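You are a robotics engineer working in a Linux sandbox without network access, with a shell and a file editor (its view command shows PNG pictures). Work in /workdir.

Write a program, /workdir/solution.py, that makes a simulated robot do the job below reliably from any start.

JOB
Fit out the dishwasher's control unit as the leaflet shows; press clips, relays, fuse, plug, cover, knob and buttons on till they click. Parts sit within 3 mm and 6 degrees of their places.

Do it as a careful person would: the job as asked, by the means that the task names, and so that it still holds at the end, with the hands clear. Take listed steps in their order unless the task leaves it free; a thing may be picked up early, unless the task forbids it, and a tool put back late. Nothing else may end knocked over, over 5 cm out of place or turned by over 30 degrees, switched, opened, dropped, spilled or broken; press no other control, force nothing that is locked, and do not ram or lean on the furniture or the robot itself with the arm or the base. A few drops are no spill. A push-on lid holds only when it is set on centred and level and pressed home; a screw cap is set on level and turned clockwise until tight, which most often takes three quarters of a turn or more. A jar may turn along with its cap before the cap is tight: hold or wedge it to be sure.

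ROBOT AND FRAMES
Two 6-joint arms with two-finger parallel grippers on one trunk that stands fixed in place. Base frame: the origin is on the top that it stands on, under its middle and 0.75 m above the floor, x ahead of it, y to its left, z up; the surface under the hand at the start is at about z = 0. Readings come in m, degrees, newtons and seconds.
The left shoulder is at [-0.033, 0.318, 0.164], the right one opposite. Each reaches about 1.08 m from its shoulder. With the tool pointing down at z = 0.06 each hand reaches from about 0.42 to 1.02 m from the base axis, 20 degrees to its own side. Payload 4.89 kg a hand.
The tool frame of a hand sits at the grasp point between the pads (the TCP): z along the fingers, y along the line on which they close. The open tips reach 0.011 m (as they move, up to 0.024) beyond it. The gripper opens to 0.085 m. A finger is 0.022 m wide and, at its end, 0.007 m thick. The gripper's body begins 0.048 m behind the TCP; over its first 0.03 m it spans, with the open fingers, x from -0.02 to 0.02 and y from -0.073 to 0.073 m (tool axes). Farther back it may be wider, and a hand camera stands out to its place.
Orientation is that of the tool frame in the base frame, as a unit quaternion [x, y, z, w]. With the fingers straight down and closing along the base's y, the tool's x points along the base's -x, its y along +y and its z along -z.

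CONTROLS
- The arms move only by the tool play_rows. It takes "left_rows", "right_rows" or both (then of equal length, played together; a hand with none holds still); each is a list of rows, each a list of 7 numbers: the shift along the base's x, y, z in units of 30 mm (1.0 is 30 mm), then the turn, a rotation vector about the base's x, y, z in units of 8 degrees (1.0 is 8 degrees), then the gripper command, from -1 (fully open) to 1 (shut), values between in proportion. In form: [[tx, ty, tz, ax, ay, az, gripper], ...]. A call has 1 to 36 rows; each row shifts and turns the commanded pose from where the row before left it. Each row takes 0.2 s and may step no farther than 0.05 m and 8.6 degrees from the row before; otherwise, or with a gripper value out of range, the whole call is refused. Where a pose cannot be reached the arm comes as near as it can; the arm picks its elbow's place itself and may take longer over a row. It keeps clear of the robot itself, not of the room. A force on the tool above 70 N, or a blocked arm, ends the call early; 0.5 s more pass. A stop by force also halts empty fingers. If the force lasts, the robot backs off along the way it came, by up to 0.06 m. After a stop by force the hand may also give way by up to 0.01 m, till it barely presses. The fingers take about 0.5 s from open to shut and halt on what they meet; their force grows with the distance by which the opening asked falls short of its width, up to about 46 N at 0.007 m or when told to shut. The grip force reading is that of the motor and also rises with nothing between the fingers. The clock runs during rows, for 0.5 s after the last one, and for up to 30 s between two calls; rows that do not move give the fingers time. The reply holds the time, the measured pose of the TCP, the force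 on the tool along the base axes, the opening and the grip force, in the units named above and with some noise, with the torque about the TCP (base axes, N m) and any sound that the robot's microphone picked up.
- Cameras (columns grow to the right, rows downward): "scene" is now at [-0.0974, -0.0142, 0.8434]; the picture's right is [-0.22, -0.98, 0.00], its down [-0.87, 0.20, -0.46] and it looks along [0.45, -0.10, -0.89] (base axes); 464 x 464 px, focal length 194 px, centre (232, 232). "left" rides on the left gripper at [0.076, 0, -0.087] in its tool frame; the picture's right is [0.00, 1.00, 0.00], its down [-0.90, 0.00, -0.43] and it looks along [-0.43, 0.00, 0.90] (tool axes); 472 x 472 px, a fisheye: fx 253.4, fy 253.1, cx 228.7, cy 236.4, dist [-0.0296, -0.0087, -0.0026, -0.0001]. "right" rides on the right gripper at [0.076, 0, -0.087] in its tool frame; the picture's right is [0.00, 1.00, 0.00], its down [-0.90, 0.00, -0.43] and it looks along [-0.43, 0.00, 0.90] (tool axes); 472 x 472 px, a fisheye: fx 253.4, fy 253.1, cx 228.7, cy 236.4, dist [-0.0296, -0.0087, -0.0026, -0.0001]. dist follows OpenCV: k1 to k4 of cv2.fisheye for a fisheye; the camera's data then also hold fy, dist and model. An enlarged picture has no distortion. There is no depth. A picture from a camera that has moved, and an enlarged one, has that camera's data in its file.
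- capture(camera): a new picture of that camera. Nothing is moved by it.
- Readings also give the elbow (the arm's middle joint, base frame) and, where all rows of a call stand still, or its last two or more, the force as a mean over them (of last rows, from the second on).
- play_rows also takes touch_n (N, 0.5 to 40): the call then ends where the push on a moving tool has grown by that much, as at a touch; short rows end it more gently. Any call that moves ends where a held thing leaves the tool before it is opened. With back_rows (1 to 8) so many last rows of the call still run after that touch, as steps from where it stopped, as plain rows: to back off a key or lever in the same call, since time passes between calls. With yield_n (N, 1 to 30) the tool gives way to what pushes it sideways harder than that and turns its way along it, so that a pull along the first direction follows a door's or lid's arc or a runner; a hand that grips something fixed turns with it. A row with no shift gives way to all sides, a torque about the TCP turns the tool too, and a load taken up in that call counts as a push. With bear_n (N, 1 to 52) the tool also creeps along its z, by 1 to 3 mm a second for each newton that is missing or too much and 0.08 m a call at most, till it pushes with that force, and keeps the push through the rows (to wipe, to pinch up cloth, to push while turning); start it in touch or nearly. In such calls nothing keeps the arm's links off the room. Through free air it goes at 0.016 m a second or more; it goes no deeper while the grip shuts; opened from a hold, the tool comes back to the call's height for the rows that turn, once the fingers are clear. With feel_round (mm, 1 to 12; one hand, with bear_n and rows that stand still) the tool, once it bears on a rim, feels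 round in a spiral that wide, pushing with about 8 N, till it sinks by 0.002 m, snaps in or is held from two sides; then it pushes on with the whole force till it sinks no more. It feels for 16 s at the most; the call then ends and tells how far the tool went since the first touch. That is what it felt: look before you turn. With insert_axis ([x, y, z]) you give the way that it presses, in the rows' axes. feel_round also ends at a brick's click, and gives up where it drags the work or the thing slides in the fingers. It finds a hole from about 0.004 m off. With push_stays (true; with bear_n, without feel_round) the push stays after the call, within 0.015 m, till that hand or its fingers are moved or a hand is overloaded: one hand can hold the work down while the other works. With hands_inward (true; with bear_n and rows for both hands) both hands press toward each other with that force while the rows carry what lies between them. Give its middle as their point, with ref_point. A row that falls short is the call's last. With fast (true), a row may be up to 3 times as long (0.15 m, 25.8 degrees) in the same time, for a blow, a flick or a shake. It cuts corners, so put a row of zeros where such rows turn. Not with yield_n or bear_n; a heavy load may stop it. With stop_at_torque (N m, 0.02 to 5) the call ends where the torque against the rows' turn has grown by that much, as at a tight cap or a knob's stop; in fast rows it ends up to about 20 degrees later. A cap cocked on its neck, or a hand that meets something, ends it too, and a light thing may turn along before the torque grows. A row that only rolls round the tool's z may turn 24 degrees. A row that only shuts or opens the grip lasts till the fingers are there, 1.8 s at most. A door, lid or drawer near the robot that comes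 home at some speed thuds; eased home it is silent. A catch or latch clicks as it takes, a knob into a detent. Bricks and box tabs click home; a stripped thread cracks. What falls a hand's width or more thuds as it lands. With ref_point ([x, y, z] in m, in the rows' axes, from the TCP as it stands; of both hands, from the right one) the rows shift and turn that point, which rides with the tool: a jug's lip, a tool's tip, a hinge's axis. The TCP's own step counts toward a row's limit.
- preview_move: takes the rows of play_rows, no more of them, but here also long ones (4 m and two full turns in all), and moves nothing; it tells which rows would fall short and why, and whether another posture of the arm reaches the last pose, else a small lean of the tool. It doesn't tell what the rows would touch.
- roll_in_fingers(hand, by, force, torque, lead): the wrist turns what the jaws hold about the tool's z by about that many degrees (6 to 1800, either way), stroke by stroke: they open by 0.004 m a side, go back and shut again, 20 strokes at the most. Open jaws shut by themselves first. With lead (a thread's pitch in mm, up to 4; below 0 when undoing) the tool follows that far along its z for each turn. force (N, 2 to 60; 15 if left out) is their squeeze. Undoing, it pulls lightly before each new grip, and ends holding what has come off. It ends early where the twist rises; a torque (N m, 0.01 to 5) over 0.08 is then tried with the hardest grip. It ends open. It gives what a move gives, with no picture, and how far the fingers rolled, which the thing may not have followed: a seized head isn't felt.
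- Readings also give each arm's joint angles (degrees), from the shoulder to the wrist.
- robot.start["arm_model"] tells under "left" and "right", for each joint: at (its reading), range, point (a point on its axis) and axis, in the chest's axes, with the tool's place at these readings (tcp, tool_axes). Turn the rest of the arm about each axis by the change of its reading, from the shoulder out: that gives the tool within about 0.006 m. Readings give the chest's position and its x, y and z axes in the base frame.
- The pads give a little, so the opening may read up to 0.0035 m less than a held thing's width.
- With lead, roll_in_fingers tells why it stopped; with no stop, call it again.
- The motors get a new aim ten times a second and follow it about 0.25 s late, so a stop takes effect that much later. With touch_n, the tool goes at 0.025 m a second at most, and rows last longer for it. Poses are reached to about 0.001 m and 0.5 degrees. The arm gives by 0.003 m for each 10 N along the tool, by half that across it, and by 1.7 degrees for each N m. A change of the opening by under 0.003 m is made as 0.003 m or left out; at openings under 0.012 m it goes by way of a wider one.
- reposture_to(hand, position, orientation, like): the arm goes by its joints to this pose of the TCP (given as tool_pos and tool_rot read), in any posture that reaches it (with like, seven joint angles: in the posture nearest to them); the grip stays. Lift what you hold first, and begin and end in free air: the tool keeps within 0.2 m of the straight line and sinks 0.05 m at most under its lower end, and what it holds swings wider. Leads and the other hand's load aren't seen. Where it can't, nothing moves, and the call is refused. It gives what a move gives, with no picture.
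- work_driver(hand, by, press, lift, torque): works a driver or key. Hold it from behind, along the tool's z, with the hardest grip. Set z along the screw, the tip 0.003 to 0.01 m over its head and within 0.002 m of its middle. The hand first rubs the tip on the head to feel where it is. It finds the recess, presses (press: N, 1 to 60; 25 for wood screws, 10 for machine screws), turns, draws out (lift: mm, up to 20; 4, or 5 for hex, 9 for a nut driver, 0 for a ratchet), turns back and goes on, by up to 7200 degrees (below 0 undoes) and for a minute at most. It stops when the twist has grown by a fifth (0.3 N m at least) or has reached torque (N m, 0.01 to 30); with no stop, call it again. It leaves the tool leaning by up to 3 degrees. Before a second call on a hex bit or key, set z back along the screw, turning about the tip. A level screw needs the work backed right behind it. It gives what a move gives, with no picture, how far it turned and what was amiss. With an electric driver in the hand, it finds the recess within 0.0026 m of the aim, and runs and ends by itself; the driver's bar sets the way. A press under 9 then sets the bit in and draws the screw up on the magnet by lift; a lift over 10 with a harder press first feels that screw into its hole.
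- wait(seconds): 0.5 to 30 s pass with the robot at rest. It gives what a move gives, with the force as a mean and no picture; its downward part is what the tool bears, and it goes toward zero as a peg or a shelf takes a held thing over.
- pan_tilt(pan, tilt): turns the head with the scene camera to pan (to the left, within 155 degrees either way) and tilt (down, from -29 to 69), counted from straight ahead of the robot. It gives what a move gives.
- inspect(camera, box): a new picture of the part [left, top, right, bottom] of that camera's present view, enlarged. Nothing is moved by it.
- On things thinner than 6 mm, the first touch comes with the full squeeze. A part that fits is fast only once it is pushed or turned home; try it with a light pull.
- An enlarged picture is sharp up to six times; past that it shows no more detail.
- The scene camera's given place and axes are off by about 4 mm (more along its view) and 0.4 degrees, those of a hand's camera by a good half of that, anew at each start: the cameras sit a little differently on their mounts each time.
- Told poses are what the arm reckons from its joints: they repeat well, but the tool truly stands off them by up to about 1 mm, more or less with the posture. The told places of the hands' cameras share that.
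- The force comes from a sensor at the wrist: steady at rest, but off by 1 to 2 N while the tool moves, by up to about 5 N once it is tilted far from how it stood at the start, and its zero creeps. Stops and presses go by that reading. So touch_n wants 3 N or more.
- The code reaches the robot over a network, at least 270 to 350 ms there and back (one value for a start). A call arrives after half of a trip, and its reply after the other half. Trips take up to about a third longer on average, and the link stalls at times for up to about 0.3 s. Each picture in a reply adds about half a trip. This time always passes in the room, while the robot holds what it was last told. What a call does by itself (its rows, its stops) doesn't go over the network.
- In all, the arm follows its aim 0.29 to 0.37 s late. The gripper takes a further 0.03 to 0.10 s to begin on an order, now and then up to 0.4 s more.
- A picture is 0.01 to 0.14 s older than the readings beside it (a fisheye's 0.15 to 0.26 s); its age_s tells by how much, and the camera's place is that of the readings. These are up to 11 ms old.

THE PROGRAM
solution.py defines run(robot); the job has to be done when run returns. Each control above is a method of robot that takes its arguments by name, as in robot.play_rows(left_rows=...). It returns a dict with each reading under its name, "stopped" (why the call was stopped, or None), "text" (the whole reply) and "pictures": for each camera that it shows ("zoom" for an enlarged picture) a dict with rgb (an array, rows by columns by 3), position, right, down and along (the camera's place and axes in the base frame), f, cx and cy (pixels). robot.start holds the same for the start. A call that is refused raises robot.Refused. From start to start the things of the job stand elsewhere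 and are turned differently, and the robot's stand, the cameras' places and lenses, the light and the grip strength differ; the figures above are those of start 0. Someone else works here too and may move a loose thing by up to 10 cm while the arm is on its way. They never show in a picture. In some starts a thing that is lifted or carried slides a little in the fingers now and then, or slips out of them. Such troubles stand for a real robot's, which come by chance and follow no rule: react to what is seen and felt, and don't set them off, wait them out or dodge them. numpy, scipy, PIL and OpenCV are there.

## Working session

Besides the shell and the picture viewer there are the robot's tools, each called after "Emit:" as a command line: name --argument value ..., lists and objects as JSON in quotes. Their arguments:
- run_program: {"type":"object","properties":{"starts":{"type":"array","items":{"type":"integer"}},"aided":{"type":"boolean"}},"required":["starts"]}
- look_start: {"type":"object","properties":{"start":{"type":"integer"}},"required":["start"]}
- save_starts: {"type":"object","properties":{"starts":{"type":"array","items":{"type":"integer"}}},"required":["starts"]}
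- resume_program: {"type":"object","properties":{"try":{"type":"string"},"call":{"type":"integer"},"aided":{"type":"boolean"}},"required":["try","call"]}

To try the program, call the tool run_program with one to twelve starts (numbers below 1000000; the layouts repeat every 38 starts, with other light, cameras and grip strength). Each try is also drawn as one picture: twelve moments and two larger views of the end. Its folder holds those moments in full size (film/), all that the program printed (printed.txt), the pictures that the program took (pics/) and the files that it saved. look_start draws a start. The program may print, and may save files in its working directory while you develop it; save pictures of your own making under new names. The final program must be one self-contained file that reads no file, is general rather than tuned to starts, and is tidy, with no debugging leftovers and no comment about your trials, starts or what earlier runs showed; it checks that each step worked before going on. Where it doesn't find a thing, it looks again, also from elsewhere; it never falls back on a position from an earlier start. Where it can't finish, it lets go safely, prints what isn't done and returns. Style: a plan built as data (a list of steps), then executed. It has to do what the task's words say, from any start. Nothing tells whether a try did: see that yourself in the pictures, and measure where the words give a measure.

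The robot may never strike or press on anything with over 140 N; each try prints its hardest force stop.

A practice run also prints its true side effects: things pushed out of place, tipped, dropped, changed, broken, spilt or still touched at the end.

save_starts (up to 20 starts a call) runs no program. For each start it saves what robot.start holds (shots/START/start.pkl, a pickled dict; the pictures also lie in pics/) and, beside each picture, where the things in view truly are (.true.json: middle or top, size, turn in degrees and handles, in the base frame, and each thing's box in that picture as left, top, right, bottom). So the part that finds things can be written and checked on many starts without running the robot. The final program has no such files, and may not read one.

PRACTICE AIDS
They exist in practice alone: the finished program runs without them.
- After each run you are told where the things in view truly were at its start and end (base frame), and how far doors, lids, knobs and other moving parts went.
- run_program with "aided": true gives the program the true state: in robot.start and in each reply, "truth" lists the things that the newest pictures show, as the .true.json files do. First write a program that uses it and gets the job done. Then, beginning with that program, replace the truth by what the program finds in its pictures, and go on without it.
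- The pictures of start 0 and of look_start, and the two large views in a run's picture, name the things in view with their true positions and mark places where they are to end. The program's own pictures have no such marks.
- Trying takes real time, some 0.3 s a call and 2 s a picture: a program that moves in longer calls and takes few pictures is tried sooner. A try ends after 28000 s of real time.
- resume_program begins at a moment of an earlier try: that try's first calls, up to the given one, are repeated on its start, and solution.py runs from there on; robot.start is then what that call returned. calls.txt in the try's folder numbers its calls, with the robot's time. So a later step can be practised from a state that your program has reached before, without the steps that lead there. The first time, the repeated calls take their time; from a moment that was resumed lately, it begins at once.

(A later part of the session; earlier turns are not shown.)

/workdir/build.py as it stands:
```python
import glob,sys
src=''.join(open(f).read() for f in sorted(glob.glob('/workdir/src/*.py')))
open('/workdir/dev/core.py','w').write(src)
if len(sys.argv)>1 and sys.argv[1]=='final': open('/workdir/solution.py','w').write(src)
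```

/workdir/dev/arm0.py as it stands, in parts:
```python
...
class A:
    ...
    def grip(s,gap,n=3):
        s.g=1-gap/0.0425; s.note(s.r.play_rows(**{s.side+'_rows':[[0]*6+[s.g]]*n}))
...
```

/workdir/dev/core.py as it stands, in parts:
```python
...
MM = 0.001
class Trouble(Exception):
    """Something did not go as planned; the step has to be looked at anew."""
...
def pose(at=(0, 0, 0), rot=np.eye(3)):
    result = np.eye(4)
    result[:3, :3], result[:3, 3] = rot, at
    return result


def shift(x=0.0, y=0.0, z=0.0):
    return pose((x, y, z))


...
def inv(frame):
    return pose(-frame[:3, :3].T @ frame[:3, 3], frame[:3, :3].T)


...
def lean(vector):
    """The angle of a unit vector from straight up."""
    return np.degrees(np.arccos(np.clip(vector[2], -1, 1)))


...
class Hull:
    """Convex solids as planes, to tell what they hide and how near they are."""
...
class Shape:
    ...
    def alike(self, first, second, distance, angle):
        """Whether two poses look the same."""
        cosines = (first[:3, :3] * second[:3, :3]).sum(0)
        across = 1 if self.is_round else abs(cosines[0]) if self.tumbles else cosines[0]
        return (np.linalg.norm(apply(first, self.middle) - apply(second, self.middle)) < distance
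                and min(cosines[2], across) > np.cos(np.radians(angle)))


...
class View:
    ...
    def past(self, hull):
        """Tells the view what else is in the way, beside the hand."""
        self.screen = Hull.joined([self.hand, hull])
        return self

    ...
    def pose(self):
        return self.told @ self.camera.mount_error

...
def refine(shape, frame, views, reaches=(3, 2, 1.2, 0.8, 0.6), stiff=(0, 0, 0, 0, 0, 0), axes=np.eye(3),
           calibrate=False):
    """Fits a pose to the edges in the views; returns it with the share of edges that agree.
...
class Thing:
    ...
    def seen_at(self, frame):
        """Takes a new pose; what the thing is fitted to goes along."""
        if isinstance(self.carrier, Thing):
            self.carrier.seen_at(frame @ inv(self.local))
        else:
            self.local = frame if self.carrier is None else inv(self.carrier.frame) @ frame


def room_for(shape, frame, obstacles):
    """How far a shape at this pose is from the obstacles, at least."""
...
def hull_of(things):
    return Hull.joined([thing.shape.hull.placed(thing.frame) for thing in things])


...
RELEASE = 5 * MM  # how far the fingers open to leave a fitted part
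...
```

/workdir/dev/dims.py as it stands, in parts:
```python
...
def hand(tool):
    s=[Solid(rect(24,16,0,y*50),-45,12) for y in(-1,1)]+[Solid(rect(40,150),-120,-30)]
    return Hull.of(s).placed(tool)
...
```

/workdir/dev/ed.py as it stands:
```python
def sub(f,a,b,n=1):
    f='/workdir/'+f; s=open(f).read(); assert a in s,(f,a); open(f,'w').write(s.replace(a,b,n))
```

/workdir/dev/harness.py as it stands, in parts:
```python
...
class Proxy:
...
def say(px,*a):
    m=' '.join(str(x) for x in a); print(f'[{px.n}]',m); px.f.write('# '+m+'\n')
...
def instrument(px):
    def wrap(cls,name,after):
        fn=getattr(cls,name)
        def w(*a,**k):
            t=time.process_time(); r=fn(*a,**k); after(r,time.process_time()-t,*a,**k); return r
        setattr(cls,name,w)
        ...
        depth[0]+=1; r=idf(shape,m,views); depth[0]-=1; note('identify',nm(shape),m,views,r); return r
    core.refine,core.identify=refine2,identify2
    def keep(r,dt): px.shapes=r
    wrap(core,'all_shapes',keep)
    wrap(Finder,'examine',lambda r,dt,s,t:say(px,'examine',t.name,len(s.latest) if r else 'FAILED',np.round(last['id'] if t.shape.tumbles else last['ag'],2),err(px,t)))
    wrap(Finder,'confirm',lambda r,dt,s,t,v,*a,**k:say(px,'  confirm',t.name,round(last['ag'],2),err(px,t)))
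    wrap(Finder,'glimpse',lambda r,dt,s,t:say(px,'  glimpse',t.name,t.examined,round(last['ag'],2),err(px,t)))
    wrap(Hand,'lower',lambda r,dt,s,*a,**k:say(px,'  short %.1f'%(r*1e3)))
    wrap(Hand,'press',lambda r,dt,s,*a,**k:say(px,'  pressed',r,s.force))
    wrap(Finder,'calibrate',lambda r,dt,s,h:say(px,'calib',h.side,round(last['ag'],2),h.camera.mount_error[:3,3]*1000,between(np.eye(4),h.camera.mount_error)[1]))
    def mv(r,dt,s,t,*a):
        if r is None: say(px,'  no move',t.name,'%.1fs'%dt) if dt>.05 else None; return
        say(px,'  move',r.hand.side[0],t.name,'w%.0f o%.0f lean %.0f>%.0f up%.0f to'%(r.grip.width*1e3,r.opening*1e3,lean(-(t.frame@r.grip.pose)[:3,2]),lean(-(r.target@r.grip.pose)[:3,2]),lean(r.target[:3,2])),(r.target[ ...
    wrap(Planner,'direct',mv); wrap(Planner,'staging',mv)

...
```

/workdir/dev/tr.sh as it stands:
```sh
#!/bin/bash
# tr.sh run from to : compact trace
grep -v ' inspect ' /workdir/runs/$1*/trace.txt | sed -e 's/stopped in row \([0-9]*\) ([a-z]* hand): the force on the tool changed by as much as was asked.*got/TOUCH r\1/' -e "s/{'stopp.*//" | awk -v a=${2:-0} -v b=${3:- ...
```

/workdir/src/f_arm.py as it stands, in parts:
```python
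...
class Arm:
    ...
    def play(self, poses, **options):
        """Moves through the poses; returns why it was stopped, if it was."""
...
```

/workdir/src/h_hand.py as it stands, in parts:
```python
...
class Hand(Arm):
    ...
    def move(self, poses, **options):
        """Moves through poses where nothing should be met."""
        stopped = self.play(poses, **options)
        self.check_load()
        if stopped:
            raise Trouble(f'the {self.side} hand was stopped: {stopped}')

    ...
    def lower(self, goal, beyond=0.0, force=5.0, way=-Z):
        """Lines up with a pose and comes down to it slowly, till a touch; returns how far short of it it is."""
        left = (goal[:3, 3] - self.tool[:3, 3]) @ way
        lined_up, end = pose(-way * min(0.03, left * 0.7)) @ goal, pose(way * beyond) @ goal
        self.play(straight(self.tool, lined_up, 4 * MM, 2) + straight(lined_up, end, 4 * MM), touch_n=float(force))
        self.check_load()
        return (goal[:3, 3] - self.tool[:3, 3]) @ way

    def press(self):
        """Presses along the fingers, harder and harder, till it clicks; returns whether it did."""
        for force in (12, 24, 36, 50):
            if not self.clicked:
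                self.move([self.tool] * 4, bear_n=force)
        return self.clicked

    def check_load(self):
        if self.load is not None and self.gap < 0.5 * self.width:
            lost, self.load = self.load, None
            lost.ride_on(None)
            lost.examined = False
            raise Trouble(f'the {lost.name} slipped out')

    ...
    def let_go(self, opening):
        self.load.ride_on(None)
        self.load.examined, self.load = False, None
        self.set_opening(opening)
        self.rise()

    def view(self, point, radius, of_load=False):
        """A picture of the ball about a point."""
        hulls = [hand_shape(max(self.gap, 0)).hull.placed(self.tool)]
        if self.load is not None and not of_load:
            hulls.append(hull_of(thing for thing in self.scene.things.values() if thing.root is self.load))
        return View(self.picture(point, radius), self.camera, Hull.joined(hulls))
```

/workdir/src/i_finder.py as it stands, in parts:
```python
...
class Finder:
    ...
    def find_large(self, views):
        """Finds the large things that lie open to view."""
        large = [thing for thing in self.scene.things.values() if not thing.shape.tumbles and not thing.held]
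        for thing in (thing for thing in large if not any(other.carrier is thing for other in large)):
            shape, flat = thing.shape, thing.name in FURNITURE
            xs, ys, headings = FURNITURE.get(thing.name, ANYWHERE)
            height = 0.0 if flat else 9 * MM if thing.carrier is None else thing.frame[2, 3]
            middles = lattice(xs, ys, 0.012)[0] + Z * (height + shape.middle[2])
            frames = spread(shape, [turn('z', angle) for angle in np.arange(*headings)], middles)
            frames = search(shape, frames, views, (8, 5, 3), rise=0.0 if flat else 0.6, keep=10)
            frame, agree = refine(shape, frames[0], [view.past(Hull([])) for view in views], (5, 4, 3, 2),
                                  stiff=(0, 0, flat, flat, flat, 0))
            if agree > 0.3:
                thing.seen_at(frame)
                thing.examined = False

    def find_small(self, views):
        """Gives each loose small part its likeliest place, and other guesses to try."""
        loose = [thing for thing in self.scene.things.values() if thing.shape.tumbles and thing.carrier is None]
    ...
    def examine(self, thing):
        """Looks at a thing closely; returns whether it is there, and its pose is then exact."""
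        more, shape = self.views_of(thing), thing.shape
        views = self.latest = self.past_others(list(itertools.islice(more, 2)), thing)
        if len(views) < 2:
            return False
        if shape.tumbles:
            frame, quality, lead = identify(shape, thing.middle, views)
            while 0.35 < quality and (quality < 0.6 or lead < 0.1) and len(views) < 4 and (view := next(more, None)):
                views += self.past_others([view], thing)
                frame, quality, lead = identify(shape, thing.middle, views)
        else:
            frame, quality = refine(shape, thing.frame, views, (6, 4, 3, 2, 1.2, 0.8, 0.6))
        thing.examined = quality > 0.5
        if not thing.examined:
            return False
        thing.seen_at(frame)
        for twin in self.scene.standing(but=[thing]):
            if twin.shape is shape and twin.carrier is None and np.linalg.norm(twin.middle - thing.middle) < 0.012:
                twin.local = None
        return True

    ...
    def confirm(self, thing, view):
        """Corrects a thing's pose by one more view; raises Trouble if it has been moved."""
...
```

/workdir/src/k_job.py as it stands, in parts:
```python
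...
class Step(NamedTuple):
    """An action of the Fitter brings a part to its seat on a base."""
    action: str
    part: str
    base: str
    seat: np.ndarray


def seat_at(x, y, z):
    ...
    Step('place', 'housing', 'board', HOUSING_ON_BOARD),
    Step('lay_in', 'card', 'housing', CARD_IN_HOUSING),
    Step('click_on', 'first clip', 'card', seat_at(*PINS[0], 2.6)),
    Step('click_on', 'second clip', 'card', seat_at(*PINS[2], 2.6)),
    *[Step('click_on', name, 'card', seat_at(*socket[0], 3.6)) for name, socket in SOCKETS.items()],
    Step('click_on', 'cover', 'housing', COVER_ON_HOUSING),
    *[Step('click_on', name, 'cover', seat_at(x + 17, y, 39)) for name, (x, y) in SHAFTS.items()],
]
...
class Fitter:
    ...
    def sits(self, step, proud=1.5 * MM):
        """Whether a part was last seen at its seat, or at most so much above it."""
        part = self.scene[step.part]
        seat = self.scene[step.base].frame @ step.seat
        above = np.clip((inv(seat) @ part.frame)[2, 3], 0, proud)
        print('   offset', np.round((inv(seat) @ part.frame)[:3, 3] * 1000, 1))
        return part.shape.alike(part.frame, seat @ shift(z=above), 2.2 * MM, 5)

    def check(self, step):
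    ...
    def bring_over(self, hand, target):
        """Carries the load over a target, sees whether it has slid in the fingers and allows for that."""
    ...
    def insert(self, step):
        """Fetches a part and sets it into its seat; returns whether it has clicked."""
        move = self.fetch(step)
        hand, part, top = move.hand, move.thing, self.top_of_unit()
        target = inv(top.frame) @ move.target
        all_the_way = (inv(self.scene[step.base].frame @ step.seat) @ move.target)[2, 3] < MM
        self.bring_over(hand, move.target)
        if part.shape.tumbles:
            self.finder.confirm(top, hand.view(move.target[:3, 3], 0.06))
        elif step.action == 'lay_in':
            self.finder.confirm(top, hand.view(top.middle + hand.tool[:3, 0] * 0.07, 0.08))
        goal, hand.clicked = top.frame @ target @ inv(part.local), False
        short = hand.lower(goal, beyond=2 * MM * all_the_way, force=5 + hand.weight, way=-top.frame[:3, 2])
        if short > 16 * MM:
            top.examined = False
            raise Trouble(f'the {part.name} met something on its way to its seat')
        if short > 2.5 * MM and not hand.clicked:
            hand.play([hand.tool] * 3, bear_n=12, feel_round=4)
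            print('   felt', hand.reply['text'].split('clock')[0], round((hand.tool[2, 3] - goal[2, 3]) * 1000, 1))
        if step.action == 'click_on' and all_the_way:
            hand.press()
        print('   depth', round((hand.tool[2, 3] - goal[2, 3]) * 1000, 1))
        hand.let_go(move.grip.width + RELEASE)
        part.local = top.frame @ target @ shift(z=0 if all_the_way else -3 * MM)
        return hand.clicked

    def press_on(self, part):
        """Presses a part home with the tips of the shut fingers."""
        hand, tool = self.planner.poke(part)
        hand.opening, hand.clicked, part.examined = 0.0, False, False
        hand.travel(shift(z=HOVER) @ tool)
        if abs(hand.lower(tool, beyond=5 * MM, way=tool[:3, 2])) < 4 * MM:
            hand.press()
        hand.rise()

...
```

Emit:
resume_program --try "010_start0" --call 66 --aided true

```text
start 0: the program ran to its end; ended at 591 s after 275 calls; force stops 0; side effects: none; picture: runs/013_start0/film.png
truly, at the start (base frame, m): control housing middle [0.268, -0.12, 0.028], turned -90.0 degrees; circuit card middle [0.263, 0.145, 0.044], turned 93.0 degrees; white clip middle [0.356, -0.372, 0.016], turned 59.0 degrees; white clip middle [0.434, -0.37, 0.007], turned -37.0 degrees; blue relay middle [0.413, 0.189, 0.018], turned 73.0 degrees; blue relay middle [0.469, -0.082, 0.009], turned -68.0 degrees; orange relay middle [0.452, -0.188, 0.011], turned 105.0 degrees; fuse middle [0.471, -0.008, 0.007], turned 65.0 degrees; coding plug middle [0.385, -0.128, 0.023], turned -90.0 degrees; control cover middle [0.268, -0.375, 0.036], turned -90.0 degrees; program knob middle [0.385, -0.21, 0.019], turned -90.0 degrees; green button middle [0.385, -0.28, 0.017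], turned -90.0 degrees; red button middle [0.452, -0.312, 0.008], turned -47.0 degrees; teal napkin middle [0.42, -0.605, 0.019], its own corners [[0.491, -0.613, 0.002], [0.465, -0.687, 0.001], [0.424, -0.636, 0.049], [0.442, -0.522, 0.001]], 26% lying open; control unit leaflet middle [0.62, -0.128, 0.133], turned -88.0 degrees; control unit parts board middle [0.31, -0.13, 0.009], turned -90.0 degrees
truly, at the end (base frame, m): control housing middle [0.264, -0.116, 0.028], turned -86.0 degrees; circuit card middle [0.265, -0.133, 0.051], turned -87.0 degrees; white clip middle [0.356, -0.372, 0.016], turned 59.0 degrees; white clip middle [0.434, -0.37, 0.007], turned -37.0 degrees; blue relay middle [0.413, 0.189, 0.018], turned 73.0 degrees; blue relay middle [0.469, -0.082, 0.009], turned -68.0 degrees; orange relay middle [0.452, -0.188, 0.011], turned 105.0 degrees; fuse middle [0.471, -0.008, 0.007], turned 65.0 degrees; coding plug middle [0.385, -0.128, 0.023], turned -90.0 degrees; control cover middle [0.268, -0.375, 0.036], turned -90.0 degrees; program knob middle [0.385, -0.21, 0.019], turned -90.0 degrees; green button middle [0.385, -0.28, 0.017], turned -90.0 degrees; red button middle [0.452, -0.312, 0.008], turned -47.0 degrees; teal napkin middle [0.42, -0.605, 0.019], its own corners [[0.491, -0.613, 0.002], [0.465, -0.687, 0.001], [0.424, -0.636, 0.049], [0.442, -0.522, 0.001]], 26% lying open; green shorts middle [0.502, 0.379, 0.031], its own corners (two of the hem, then the upper outer ends) [[0.542, 0.425, 0.001], [0.436, 0.406, 0.001], [0.424, 0.394, 0.034], [0.499, 0.484, 0.002]], the middle of its top edge [0.422, 0.344, 0.057], 22% lying open
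w14 o28 lean 0>5 up5 to [ 263. -132.   14.] 0.0s
[139]   confirm card 0.76 err[-0.5, -0.3, -0.7] lean0/0 yaw-86/-86.0
[140]   short -0.2
   grip [ 0.1 -0.2  0.1] [-0.  -0.1  0.1] 0.73
[146]   confirm housing 0.68 err[-2.5, 0.8, -8.6] lean5/0 yaw-87/-86.0
[147]   short 26.7
card: the card met something on its way to its seat
[151]   short 1.0
[159] examine housing 2 0.59 err[-3.0, 1.3, -9.5] lean5/0 yaw-88/-86.0
[165] examine card 2 0.78 err[0.0, -0.3, -0.5] lean0/0 yaw-86/-86.0
   offset [ 1.2  3.1 10.8]
[166]   move r card w14 o28 lean 0>5 up5 to [ 263. -131.   13.] 0.0s
[169]   confirm card 0.76 err[0.0, -0.2, -0.5] lean0/0 yaw-86/-86.0
[170]   short -0.3
   grip [-0.4 -0.3 -0.1] [-0.  -0.3  0.2] 0.73
[176]   confirm housing 0.69 err[-2.5, 0.7, -9.3] lean5/0 yaw-87/-86.0
[177]   short 27.8
card: the card met something on its way to its seat
[181]   short -0.3
[189] examine housing 2 0.57 err[-3.2, 1.4, -10.0] lean6/0 yaw-88/-86.0
[195] examine card 2 0.79 err[-0.2, -0.3, -0.6] lean0/0 yaw-86/-86.0
   offset [ 1.2  3.1 11.4]
[196]   move r card w14 o28 lean 0>6 up6 to [ 262. -131.   12.] 0.0s
[199]   confirm card 0.76 err[-0.5, -0.5, -0.6] lean0/0 yaw-86/-86.0
[200]   short -0.2
   grip [ 0.5 -0.2  0.3] [ 0.1 -0.  -0. ] 0.72
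[206]   confirm housing 0.69 err[-2.9, 0.9, -10.0] lean6/0 yaw-87/-86.0
[207]   short 28.6
card: the card met something on its way to its seat
[211]   short 0.5
[219] examine housing 2 0.59 err[-3.0, 0.1, -8.7] lean5/0 yaw-88/-86.0
[225] examine card 2 0.66 err[-0.6, -0.0, -0.8] lean0/0 yaw-86/-86.0
   offset [-0.3  2.7  9.5]
[226]   move r card w14 o28 lean 0>5 up5 to [ 263. -132.   14.] 0.0s
[229]   confirm card 0.77 err[-0.6, 0.0, -0.6] lean0/0 yaw-86/-86.0
[230]   short -0.2
   grip [ 0.1 -0.5 -0. ] [ 0.2 -0.1  0. ] 0.73
[236]   confirm housing 0.71 err[-3.3, 0.7, -9.0] lean5/0 yaw-88/-86.0
[237]   short 28.3
card: the card met something on its way to its seat
[241]   short 0.2
[249] examine housing 2 0.54 err[-3.4, 1.2, -10.2] lean6/0 yaw-88/-86.0
[255] examine card 2 0.78 err[-0.5, -0.2, -0.8] lean0/0 yaw-86/-86.0
   offset [ 0.9  3.1 11.3]
[256]   move r card w14 o28 lean 0>6 up6 to [ 262. -131.   12.] 0.0s
[259]   confirm card 0.77 err[-0.9, -0.3, -0.7] lean0/0 yaw-86/-86.0
[260]   short 0.3
   grip [ 0.  -0.4  0.4] [ 0.2 -0.1 -0.1] 0.72
[266]   confirm housing 0.69 err[-2.8, 1.0, -10.4] lean6/0 yaw-88/-86.0
[267]   short 29.4
card: the card met something on its way to its seat
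[271]   short 2.6
[273] STEP card False saved s2
```

```bash
cd /workdir && dev/tr.sh 013 15 75; grep -E "grip|offset|felt|depth" runs/013*/printed.txt | head -12; grep -A3 felt runs/013*/printed.txt | head
```

```text
17 t133.1 l n20  p[268.0, 139.7, 103.2] f[0.3, 0.5, 1.0] g27.6  
#   confirm card 0.72 err[-1.0, 0.4, -0.7] lean0/0 yaw93/93.0
19 t137.4 l n14 {'touch_n': 5.0} p[267.9, 139.6, 50.9] f[-0.2, 0.7, 0.5] g27.6  
#   short -0.6
20 t139.2 l n3  p[267.9, 139.5, 50.9] f[-0.6, 0.0, 1.9] g14.0  
21 t141.2 l n5  p[267.5, 139.3, 101.2] f[0.1, 0.0, -0.9] g14.0  
23 t149.4 l n34  p[261.7, -131.2, 107.4] f[-0.1, 0.6, -0.8] g14.0  
#   confirm housing 0.98 err[-1.3, 0.8, 0.1] lean0/0 yaw-90/-90.0
26 t153.8 l n13 {'touch_n': 6.4} p[262.0, -129.7, 67.9] f[-0.4, -0.2, -0.8] g14.0 TOUCH r13"}
#   short 9.2
27 t172.0 l n3 {'bear_n': 12, 'feel_round': 4} p[260.8, -126.7, 57.1] f[-5.7, 9.5, 8.7] g14.0  {'the left tool went since the first touch': [-0.0014, 0.0032, -0.0007]}
28 t174.2 l n3  p[261.0, -127.2, 57.1] f[0.5, 0.5, 0.9] g19.2  
29 t176.2 l n5  p[262.5, -129.0, 104.8] f[-0.2, 0.2, 0.7] g19.2  
31 t182.3 l n24  p[399.9, 608.6, 320.7] f[0.3, 0.3, -0.3] g19.2  
33 t186.8 r n16  p[363.9, -218.3, 222.6] f[0.0, 0.0, -0.2] g85.2  
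36 t190.6 r n10  p[266.3, -54.1, 221.9] f[-0.2, -0.4, -0.2] g85.2  
# examine card 2 0.78 err[-0.5, -0.0, -0.7] lean0/0 yaw-86/-86.0
39 t194.4 r n9  p[363.4, -201.6, 198.8] f[0.0, 0.2, 0.0] g85.2  
42 t198.0 r n9  p[266.4, -36.6, 199.7] f[0.2, -0.1, 0.0] g85.2  
# examine housing FAILED 0.44 err[1.7, -3.2, 0.1] lean0/0 yaw-90/-86.0
45 t203.2 r n16  p[380.6, -420.2, 319.2] f[-0.2, 0.1, 0.1] g85.2  
49 t207.5 r n10  p[380.5, -199.7, 320.4] f[0.1, 0.1, 0.0] g85.2  
53 t213.0 r n16  p[399.4, -609.2, 320.3] f[-0.1, 0.1, -0.2] g85.2  
55 t217.1 l n14  p[379.8, 249.5, 319.4] f[-0.4, 1.2, 0.9] g19.2  
59 t221.4 l n10  p[379.2, 29.9, 319.6] f[-0.3, 0.6, 0.1] g19.2  
63 t242.5 l n19  p[400.7, 609.0, 320.3] f[0.0, 0.4, 0.0] g19.2  
65 t247.0 r n16  p[359.4, -197.5, 190.6] f[-0.2, -0.1, 0.1] g85.2  
68 t250.6 r n9  p[262.7, -32.2, 191.4] f[-0.1, 0.0, 0.0] g85.2  
# examine housing 2 0.59 err[-2.1, 0.8, -8.3] lean5/0 yaw-87/-86.0
71 t254.7 r n10  p[363.8, -216.7, 221.5] f[0.1, 0.1, -0.1] g85.2  
74 t258.3 r n9  p[266.0, -51.3, 222.8] f[0.6, -0.2, 0.2] g85.2  
# examine card 2 0.76 err[-0.4, 0.2, -0.8] lean0/0 yaw-86/-86.0
#   move r card w14 o28 lean 0>5 up5 to [ 264. -132.   15.] 0.0s
   offset [-282.2   -6.    -5.2]
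   grip [ 0.3 -0.2  0.1] [-0.   0.3 -0.1] 0.7
   felt  -1.6
   depth -1.6
   offset [-2.2 -0.1 -0.9]
   offset [1.4 2.8 9. ]
   grip [ 0.7 -0.4  0.2] [ 0.1  0.2 -0. ] 0.71
   offset [0.7 2.5 9.5]
   grip [-0.  -0.3 -0. ] [ 0.  -0.   0.1] 0.73
   offset [0.7 2.7 9.5]
   grip [ 0.1 -0.2  0.1] [-0.  -0.1  0.1] 0.73
   offset [ 1.2  3.1 10.8]
   felt  -1.6
   depth -1.6
[37] examine card 2 0.78 err[-0.5, -0.0, -0.7] lean0/0 yaw-86/-86.0
   offset [-2.2 -0.1 -0.9]
```

```bash
cd /workdir && python - <<'EOF'
import sys; sys.path.insert(0,'dev')
from ed import sub
f='src/k_job.py'
sub(f,'''    """An action of the Fitter brings a part to its seat on a base."""''','''    """An action of the Fitter brings a part to its seat on a base, which guides it over the last stretch."""''')
sub(f,"    seat: np.ndarray\n","    seat: np.ndarray\n    guided: float = 0.0\n")
sub(f,"CARD_IN_HOUSING),","CARD_IN_HOUSING, 13 * MM),")
sub(f,"2.6)),","2.6), 10.4 * MM),",2)
sub(f,"3.6)) for","3.6), 6 * MM) for")
sub(f,"COVER_ON_HOUSING),","COVER_ON_HOUSING, 6 * MM),")
sub(f,"y, 39)) for","y, 39), 9.6 * MM) for")
sub(f,'''        return part.shape.alike(part.frame, seat @ shift(z=above), 2.2 * MM, 5)
''','''        if part.shape.tumbles:
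            return part.shape.alike(part.frame, seat @ shift(z=above), 2.2 * MM, 5)
        offset = inv(seat) @ part.frame  # a large part is level at this height only where it fits
        return (abs(offset[2, 3] - above) < 1.5 * MM and lean(offset[:3, 2]) < 1 + proud / (3 * MM)
                and part.shape.alike(part.frame, seat, 0.015, 8))
''')
s=open(f).read(); a=s.index("        target = inv(top.frame) @ move.target"); b=s.index("    def press_on")
s=s[:a]+'''        offset = inv(self.scene[step.base].frame @ step.seat) @ move.target
        self.bring_over(hand, move.target)
        if part.shape.tumbles:
            self.finder.confirm(top, hand.view(move.target[:3, 3], 0.06))
        elif step.action == 'lay_in':
            self.finder.confirm(top, hand.view(top.middle + hand.tool[:3, 0] * 0.07, 0.08))
        seat = self.scene[step.base].frame @ step.seat @ pose(rot=offset[:3, :3])
        goal, down, hand.clicked = seat @ inv(part.local), -seat[:3, 2], False
        short = hand.lower(goal, beyond=2 * MM, force=5 + hand.weight, way=down)
        if MM < short < step.guided + 3 * MM:
            short = hand.bear(10, goal, down)
        if abs(short - step.guided) < 1.5 * MM and step.action == 'click_on':
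            short = hand.bear(10, goal, down, feel_round=4)
        if short > step.guided - 1.5 * MM:
            top.examined = False
            raise Trouble(f'the {part.name} does not find its way into its seat')
        if step.action == 'click_on' and offset[2, 3] < MM:
            hand.press()
        print('   depth', round((hand.tool[2, 3] - goal[2, 3]) * 1000, 1))
        hand.let_go(move.grip.width + RELEASE)
        part.local = seat
        return hand.clicked

'''+s[b:]
open(f,'w').write(s)
f='src/h_hand.py'
sub(f,'''    def press(self):''','''    def bear(self, force, goal, way, **options):
        """Pushes lightly along the fingers; returns how far short of a pose the hand then is."""
        self.play([self.tool] * 4, bear_n=force, **options)
        self.check_load()
        return (goal[:3, 3] - self.tool[:3, 3]) @ way

    def press(self):''')
f='src/i_finder.py'
sub(f,"        thing.examined = quality > 0.5\n","        thing.examined = quality > 0.5 and room_for(shape, frame, [self.scene.board, self.scene.table]) > -4 * MM\n")
sub(f,'''            frame, agree = refine(shape, frames[0], [view.past(Hull([])) for view in views], (5, 4, 3, 2),
                                  stiff=(0, 0, flat, flat, flat, 0))
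''','''            screen = hull_of(found)
            fits = [refine(shape, frame, [view.past(screen) for view in views], (5, 4, 3, 2), (0, 0, flat, flat, flat, 0))
                    for frame in [*frames[:2], *([thing.frame] if thing.local is not None else [])]]
            frame, agree = max(fits, key=lambda fit: fit[1])
''')
sub(f,'''                thing.seen_at(frame)
                thing.examined = False

    def find_small''','''                thing.seen_at(frame)
                thing.examined = False
                found.append(thing)

    def find_small''')
sub(f,'''        for thing in (thing for thing in large if not any(other.carrier is thing for other in large)):
''','''        covered = [thing.carrier for thing in large] + [self.scene['card']] * (self.scene['cover'].carrier is not None)
        found = []
        for thing in (thing for thing in reversed(large) if thing not in covered):
''')
sub('dev/harness.py',"    wrap(Hand,'press'","    wrap(Hand,'bear',lambda r,dt,s,*a,**k:say(px,'  borne %.1f'%(r*1e3),k or '',s.clicked))\n    wrap(Hand,'press'")
EOF
python build.py
```

```text
(no output)
```

Emit:
resume_program --try "010_start0" --call 66 --aided true

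```text
start 0: the program ran to its end; ended at 242 s after 77 calls; force stops 0; side effects: none; picture: runs/014_start0/film.png
truly, at the start (base frame, m): control housing middle [0.268, -0.12, 0.028], turned -90.0 degrees; circuit card middle [0.263, 0.145, 0.044], turned 93.0 degrees; white clip middle [0.356, -0.372, 0.016], turned 59.0 degrees; white clip middle [0.434, -0.37, 0.007], turned -37.0 degrees; blue relay middle [0.413, 0.189, 0.018], turned 73.0 degrees; blue relay middle [0.469, -0.082, 0.009], turned -68.0 degrees; orange relay middle [0.452, -0.188, 0.011], turned 105.0 degrees; fuse middle [0.471, -0.008, 0.007], turned 65.0 degrees; coding plug middle [0.385, -0.128, 0.023], turned -90.0 degrees; control cover middle [0.268, -0.375, 0.036], turned -90.0 degrees; program knob middle [0.385, -0.21, 0.019], turned -90.0 degrees; green button middle [0.385, -0.28, 0.017], turned -90.0 degrees; red button middle [0.452, -0.312, 0.008], turned -47.0 degrees; teal napkin middle [0.42, -0.605, 0.019], its own corners [[0.491, -0.613, 0.002], [0.465, -0.687, 0.001], [0.424, -0.636, 0.049], [0.442, -0.522, 0.001]], 26% lying open; control unit leaflet middle [0.62, -0.128, 0.133], turned -88.0 degrees; control unit parts board middle [0.31, -0.13, 0.009], turned -90.0 degrees
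truly, at the end (base frame, m): control housing middle [0.268, -0.12, 0.028], turned -90.0 degrees; circuit card middle [0.268, -0.137, 0.051], turned -90.0 degrees; white clip middle [0.224, -0.063, 0.035], turned 66.0 degrees; white clip middle [0.434, -0.37, 0.007], turned -37.0 degrees; blue relay middle [0.413, 0.189, 0.018], turned 73.0 degrees; blue relay middle [0.469, -0.082, 0.009], turned -68.0 degrees; orange relay middle [0.452, -0.188, 0.011], turned 105.0 degrees; fuse middle [0.471, -0.008, 0.007], turned 65.0 degrees; coding plug middle [0.385, -0.128, 0.023], turned -90.0 degrees; control cover middle [0.268, -0.375, 0.036], turned -90.0 degrees; program knob middle [0.385, -0.21, 0.019], turned -90.0 degrees; green button middle [0.385, -0.28, 0.017], turned -90.0 degrees; red button middle [0.452, -0.312, 0.008], turned -47.0 degrees; teal napkin middle [0.42, -0.605, 0.019], its own corners [[0.491, -0.613, 0.002], [0.465, -0.687, 0.001], [0.424, -0.636, 0.049], [0.442, -0.522, 0.001]], 26% lying open; green shorts middle [0.502, 0.379, 0.031], its own corners (two of the hem, then the upper outer ends) [[0.542, 0.425, 0.001], [0.436, 0.406, 0.001], [0.424, 0.394, 0.034], [0.499, 0.484, 0.002]], the middle of its top edge [0.422, 0.344, 0.057], 22% lying open
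saved s1
[14] examine card 2 0.58 err[-1.7, -0.3, -0.4] lean0/0 yaw93/93.0
   offset [-282.    -6.3   -5.6]
[15]   move l card w14 o28 lean 0>0 up0 to [ 268. -137.   23.] 0.0s
[18]   confirm card 0.73 err[-0.9, 0.2, -0.8] lean0/0 yaw93/93.0
[19]   short -0.6
   grip [ 0.6 -0.4  0.4] [ 0.   0.6 -0.1] 0.7
[25]   confirm housing 0.95 err[-1.5, 0.8, -0.0] lean0/0 yaw-90/-90.0
[26]   short -0.8
   depth -0.8
[36] examine card 2 0.79 err[-0.7, -0.1, -0.8] lean0/0 yaw-90/-90.0
   offset [ 0.9  0.7 -0.7]
[36] STEP card True saved s2
[42] examine first clip 2 [0.76 0.76] err[-1.1, -0.2, -0.6] lean5/0 yaw-150/59.0
   offset [309.2 131.2 -17.5]
[43]   move r first clip w15 o29 lean 5>0 up0 to [223. -63.  30.] 0.8s
[46]   confirm first clip 0.81 err[-1.1, -0.1, -0.6] lean4/0 yaw-157/59.0
[47]   short 0.6
   grip [-0.8 -0.5 -1.4] [ 0.1 -4.6  0. ] 0.88
[53]   confirm card 0.88 err[-0.3, -0.4, -1.2] lean0/0 yaw-90/-90.0
[54]   short 2.3
[55]   borne 2.1  False
   depth 2.1
[63] examine card 2 0.78 err[-0.7, -0.3, -0.9] lean0/0 yaw-90/-90.0
[63]   glimpse first clip False 0.78 err[-0.3, -0.4, -2.2] lean0/0 yaw-150/66.0
[69] examine first clip 2 [0.9 0.9] err[-0.2, 0.1, -0.6] lean1/0 yaw-155/66.0
   offset [-0.4  0.3  1.6]
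[69] STEP first clip True saved s3
[75] examine second clip 2 [0.92 0.92] err[-0.2, -0.2, -0.5] lean1/0 yaw-10/-37.0
   offset [159.  122.4 -26.8]
[75]   no move second clip 0.1s
[75]   no move second clip 0.3s
second clip: no hand can take the second clip
   offset [159.  122.4 -26.8]
[75]   no move second clip 0.1s
[75]   no move second clip 0.3s
second clip: no hand can take the second clip
   offset [159.  122.4 -26.8]
[75]   no move second clip 0.1s
[75]   no move second clip 0.3s
second clip: no hand can take the second clip
   offset [159.  122.4 -26.8]
[75]   no move second clip 0.1s
[75]   no move second clip 0.3s
second clip: no hand can take the second clip
   offset [159.  122.4 -26.8]
[75]   no move second clip 0.1s
[75]   no move second clip 0.3s
second clip: no hand can take the second clip
   offset [159.  122.4 -26.8]
[75]   no move second clip 0.1s
[75]   no move second clip 0.3s
second clip: no hand can take the second clip
   offset [159.  122.4 -26.8]
[75]   no move second clip 0.1s
[75]   no move second clip 0.3s
second clip: no hand can take the second clip
   offset [159.  122.4 -26.8]
[75]   no move second clip 0.1s
[75]   no move second clip 0.3s
second clip: no hand can take the second clip
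[75] STEP second clip False saved s4
```

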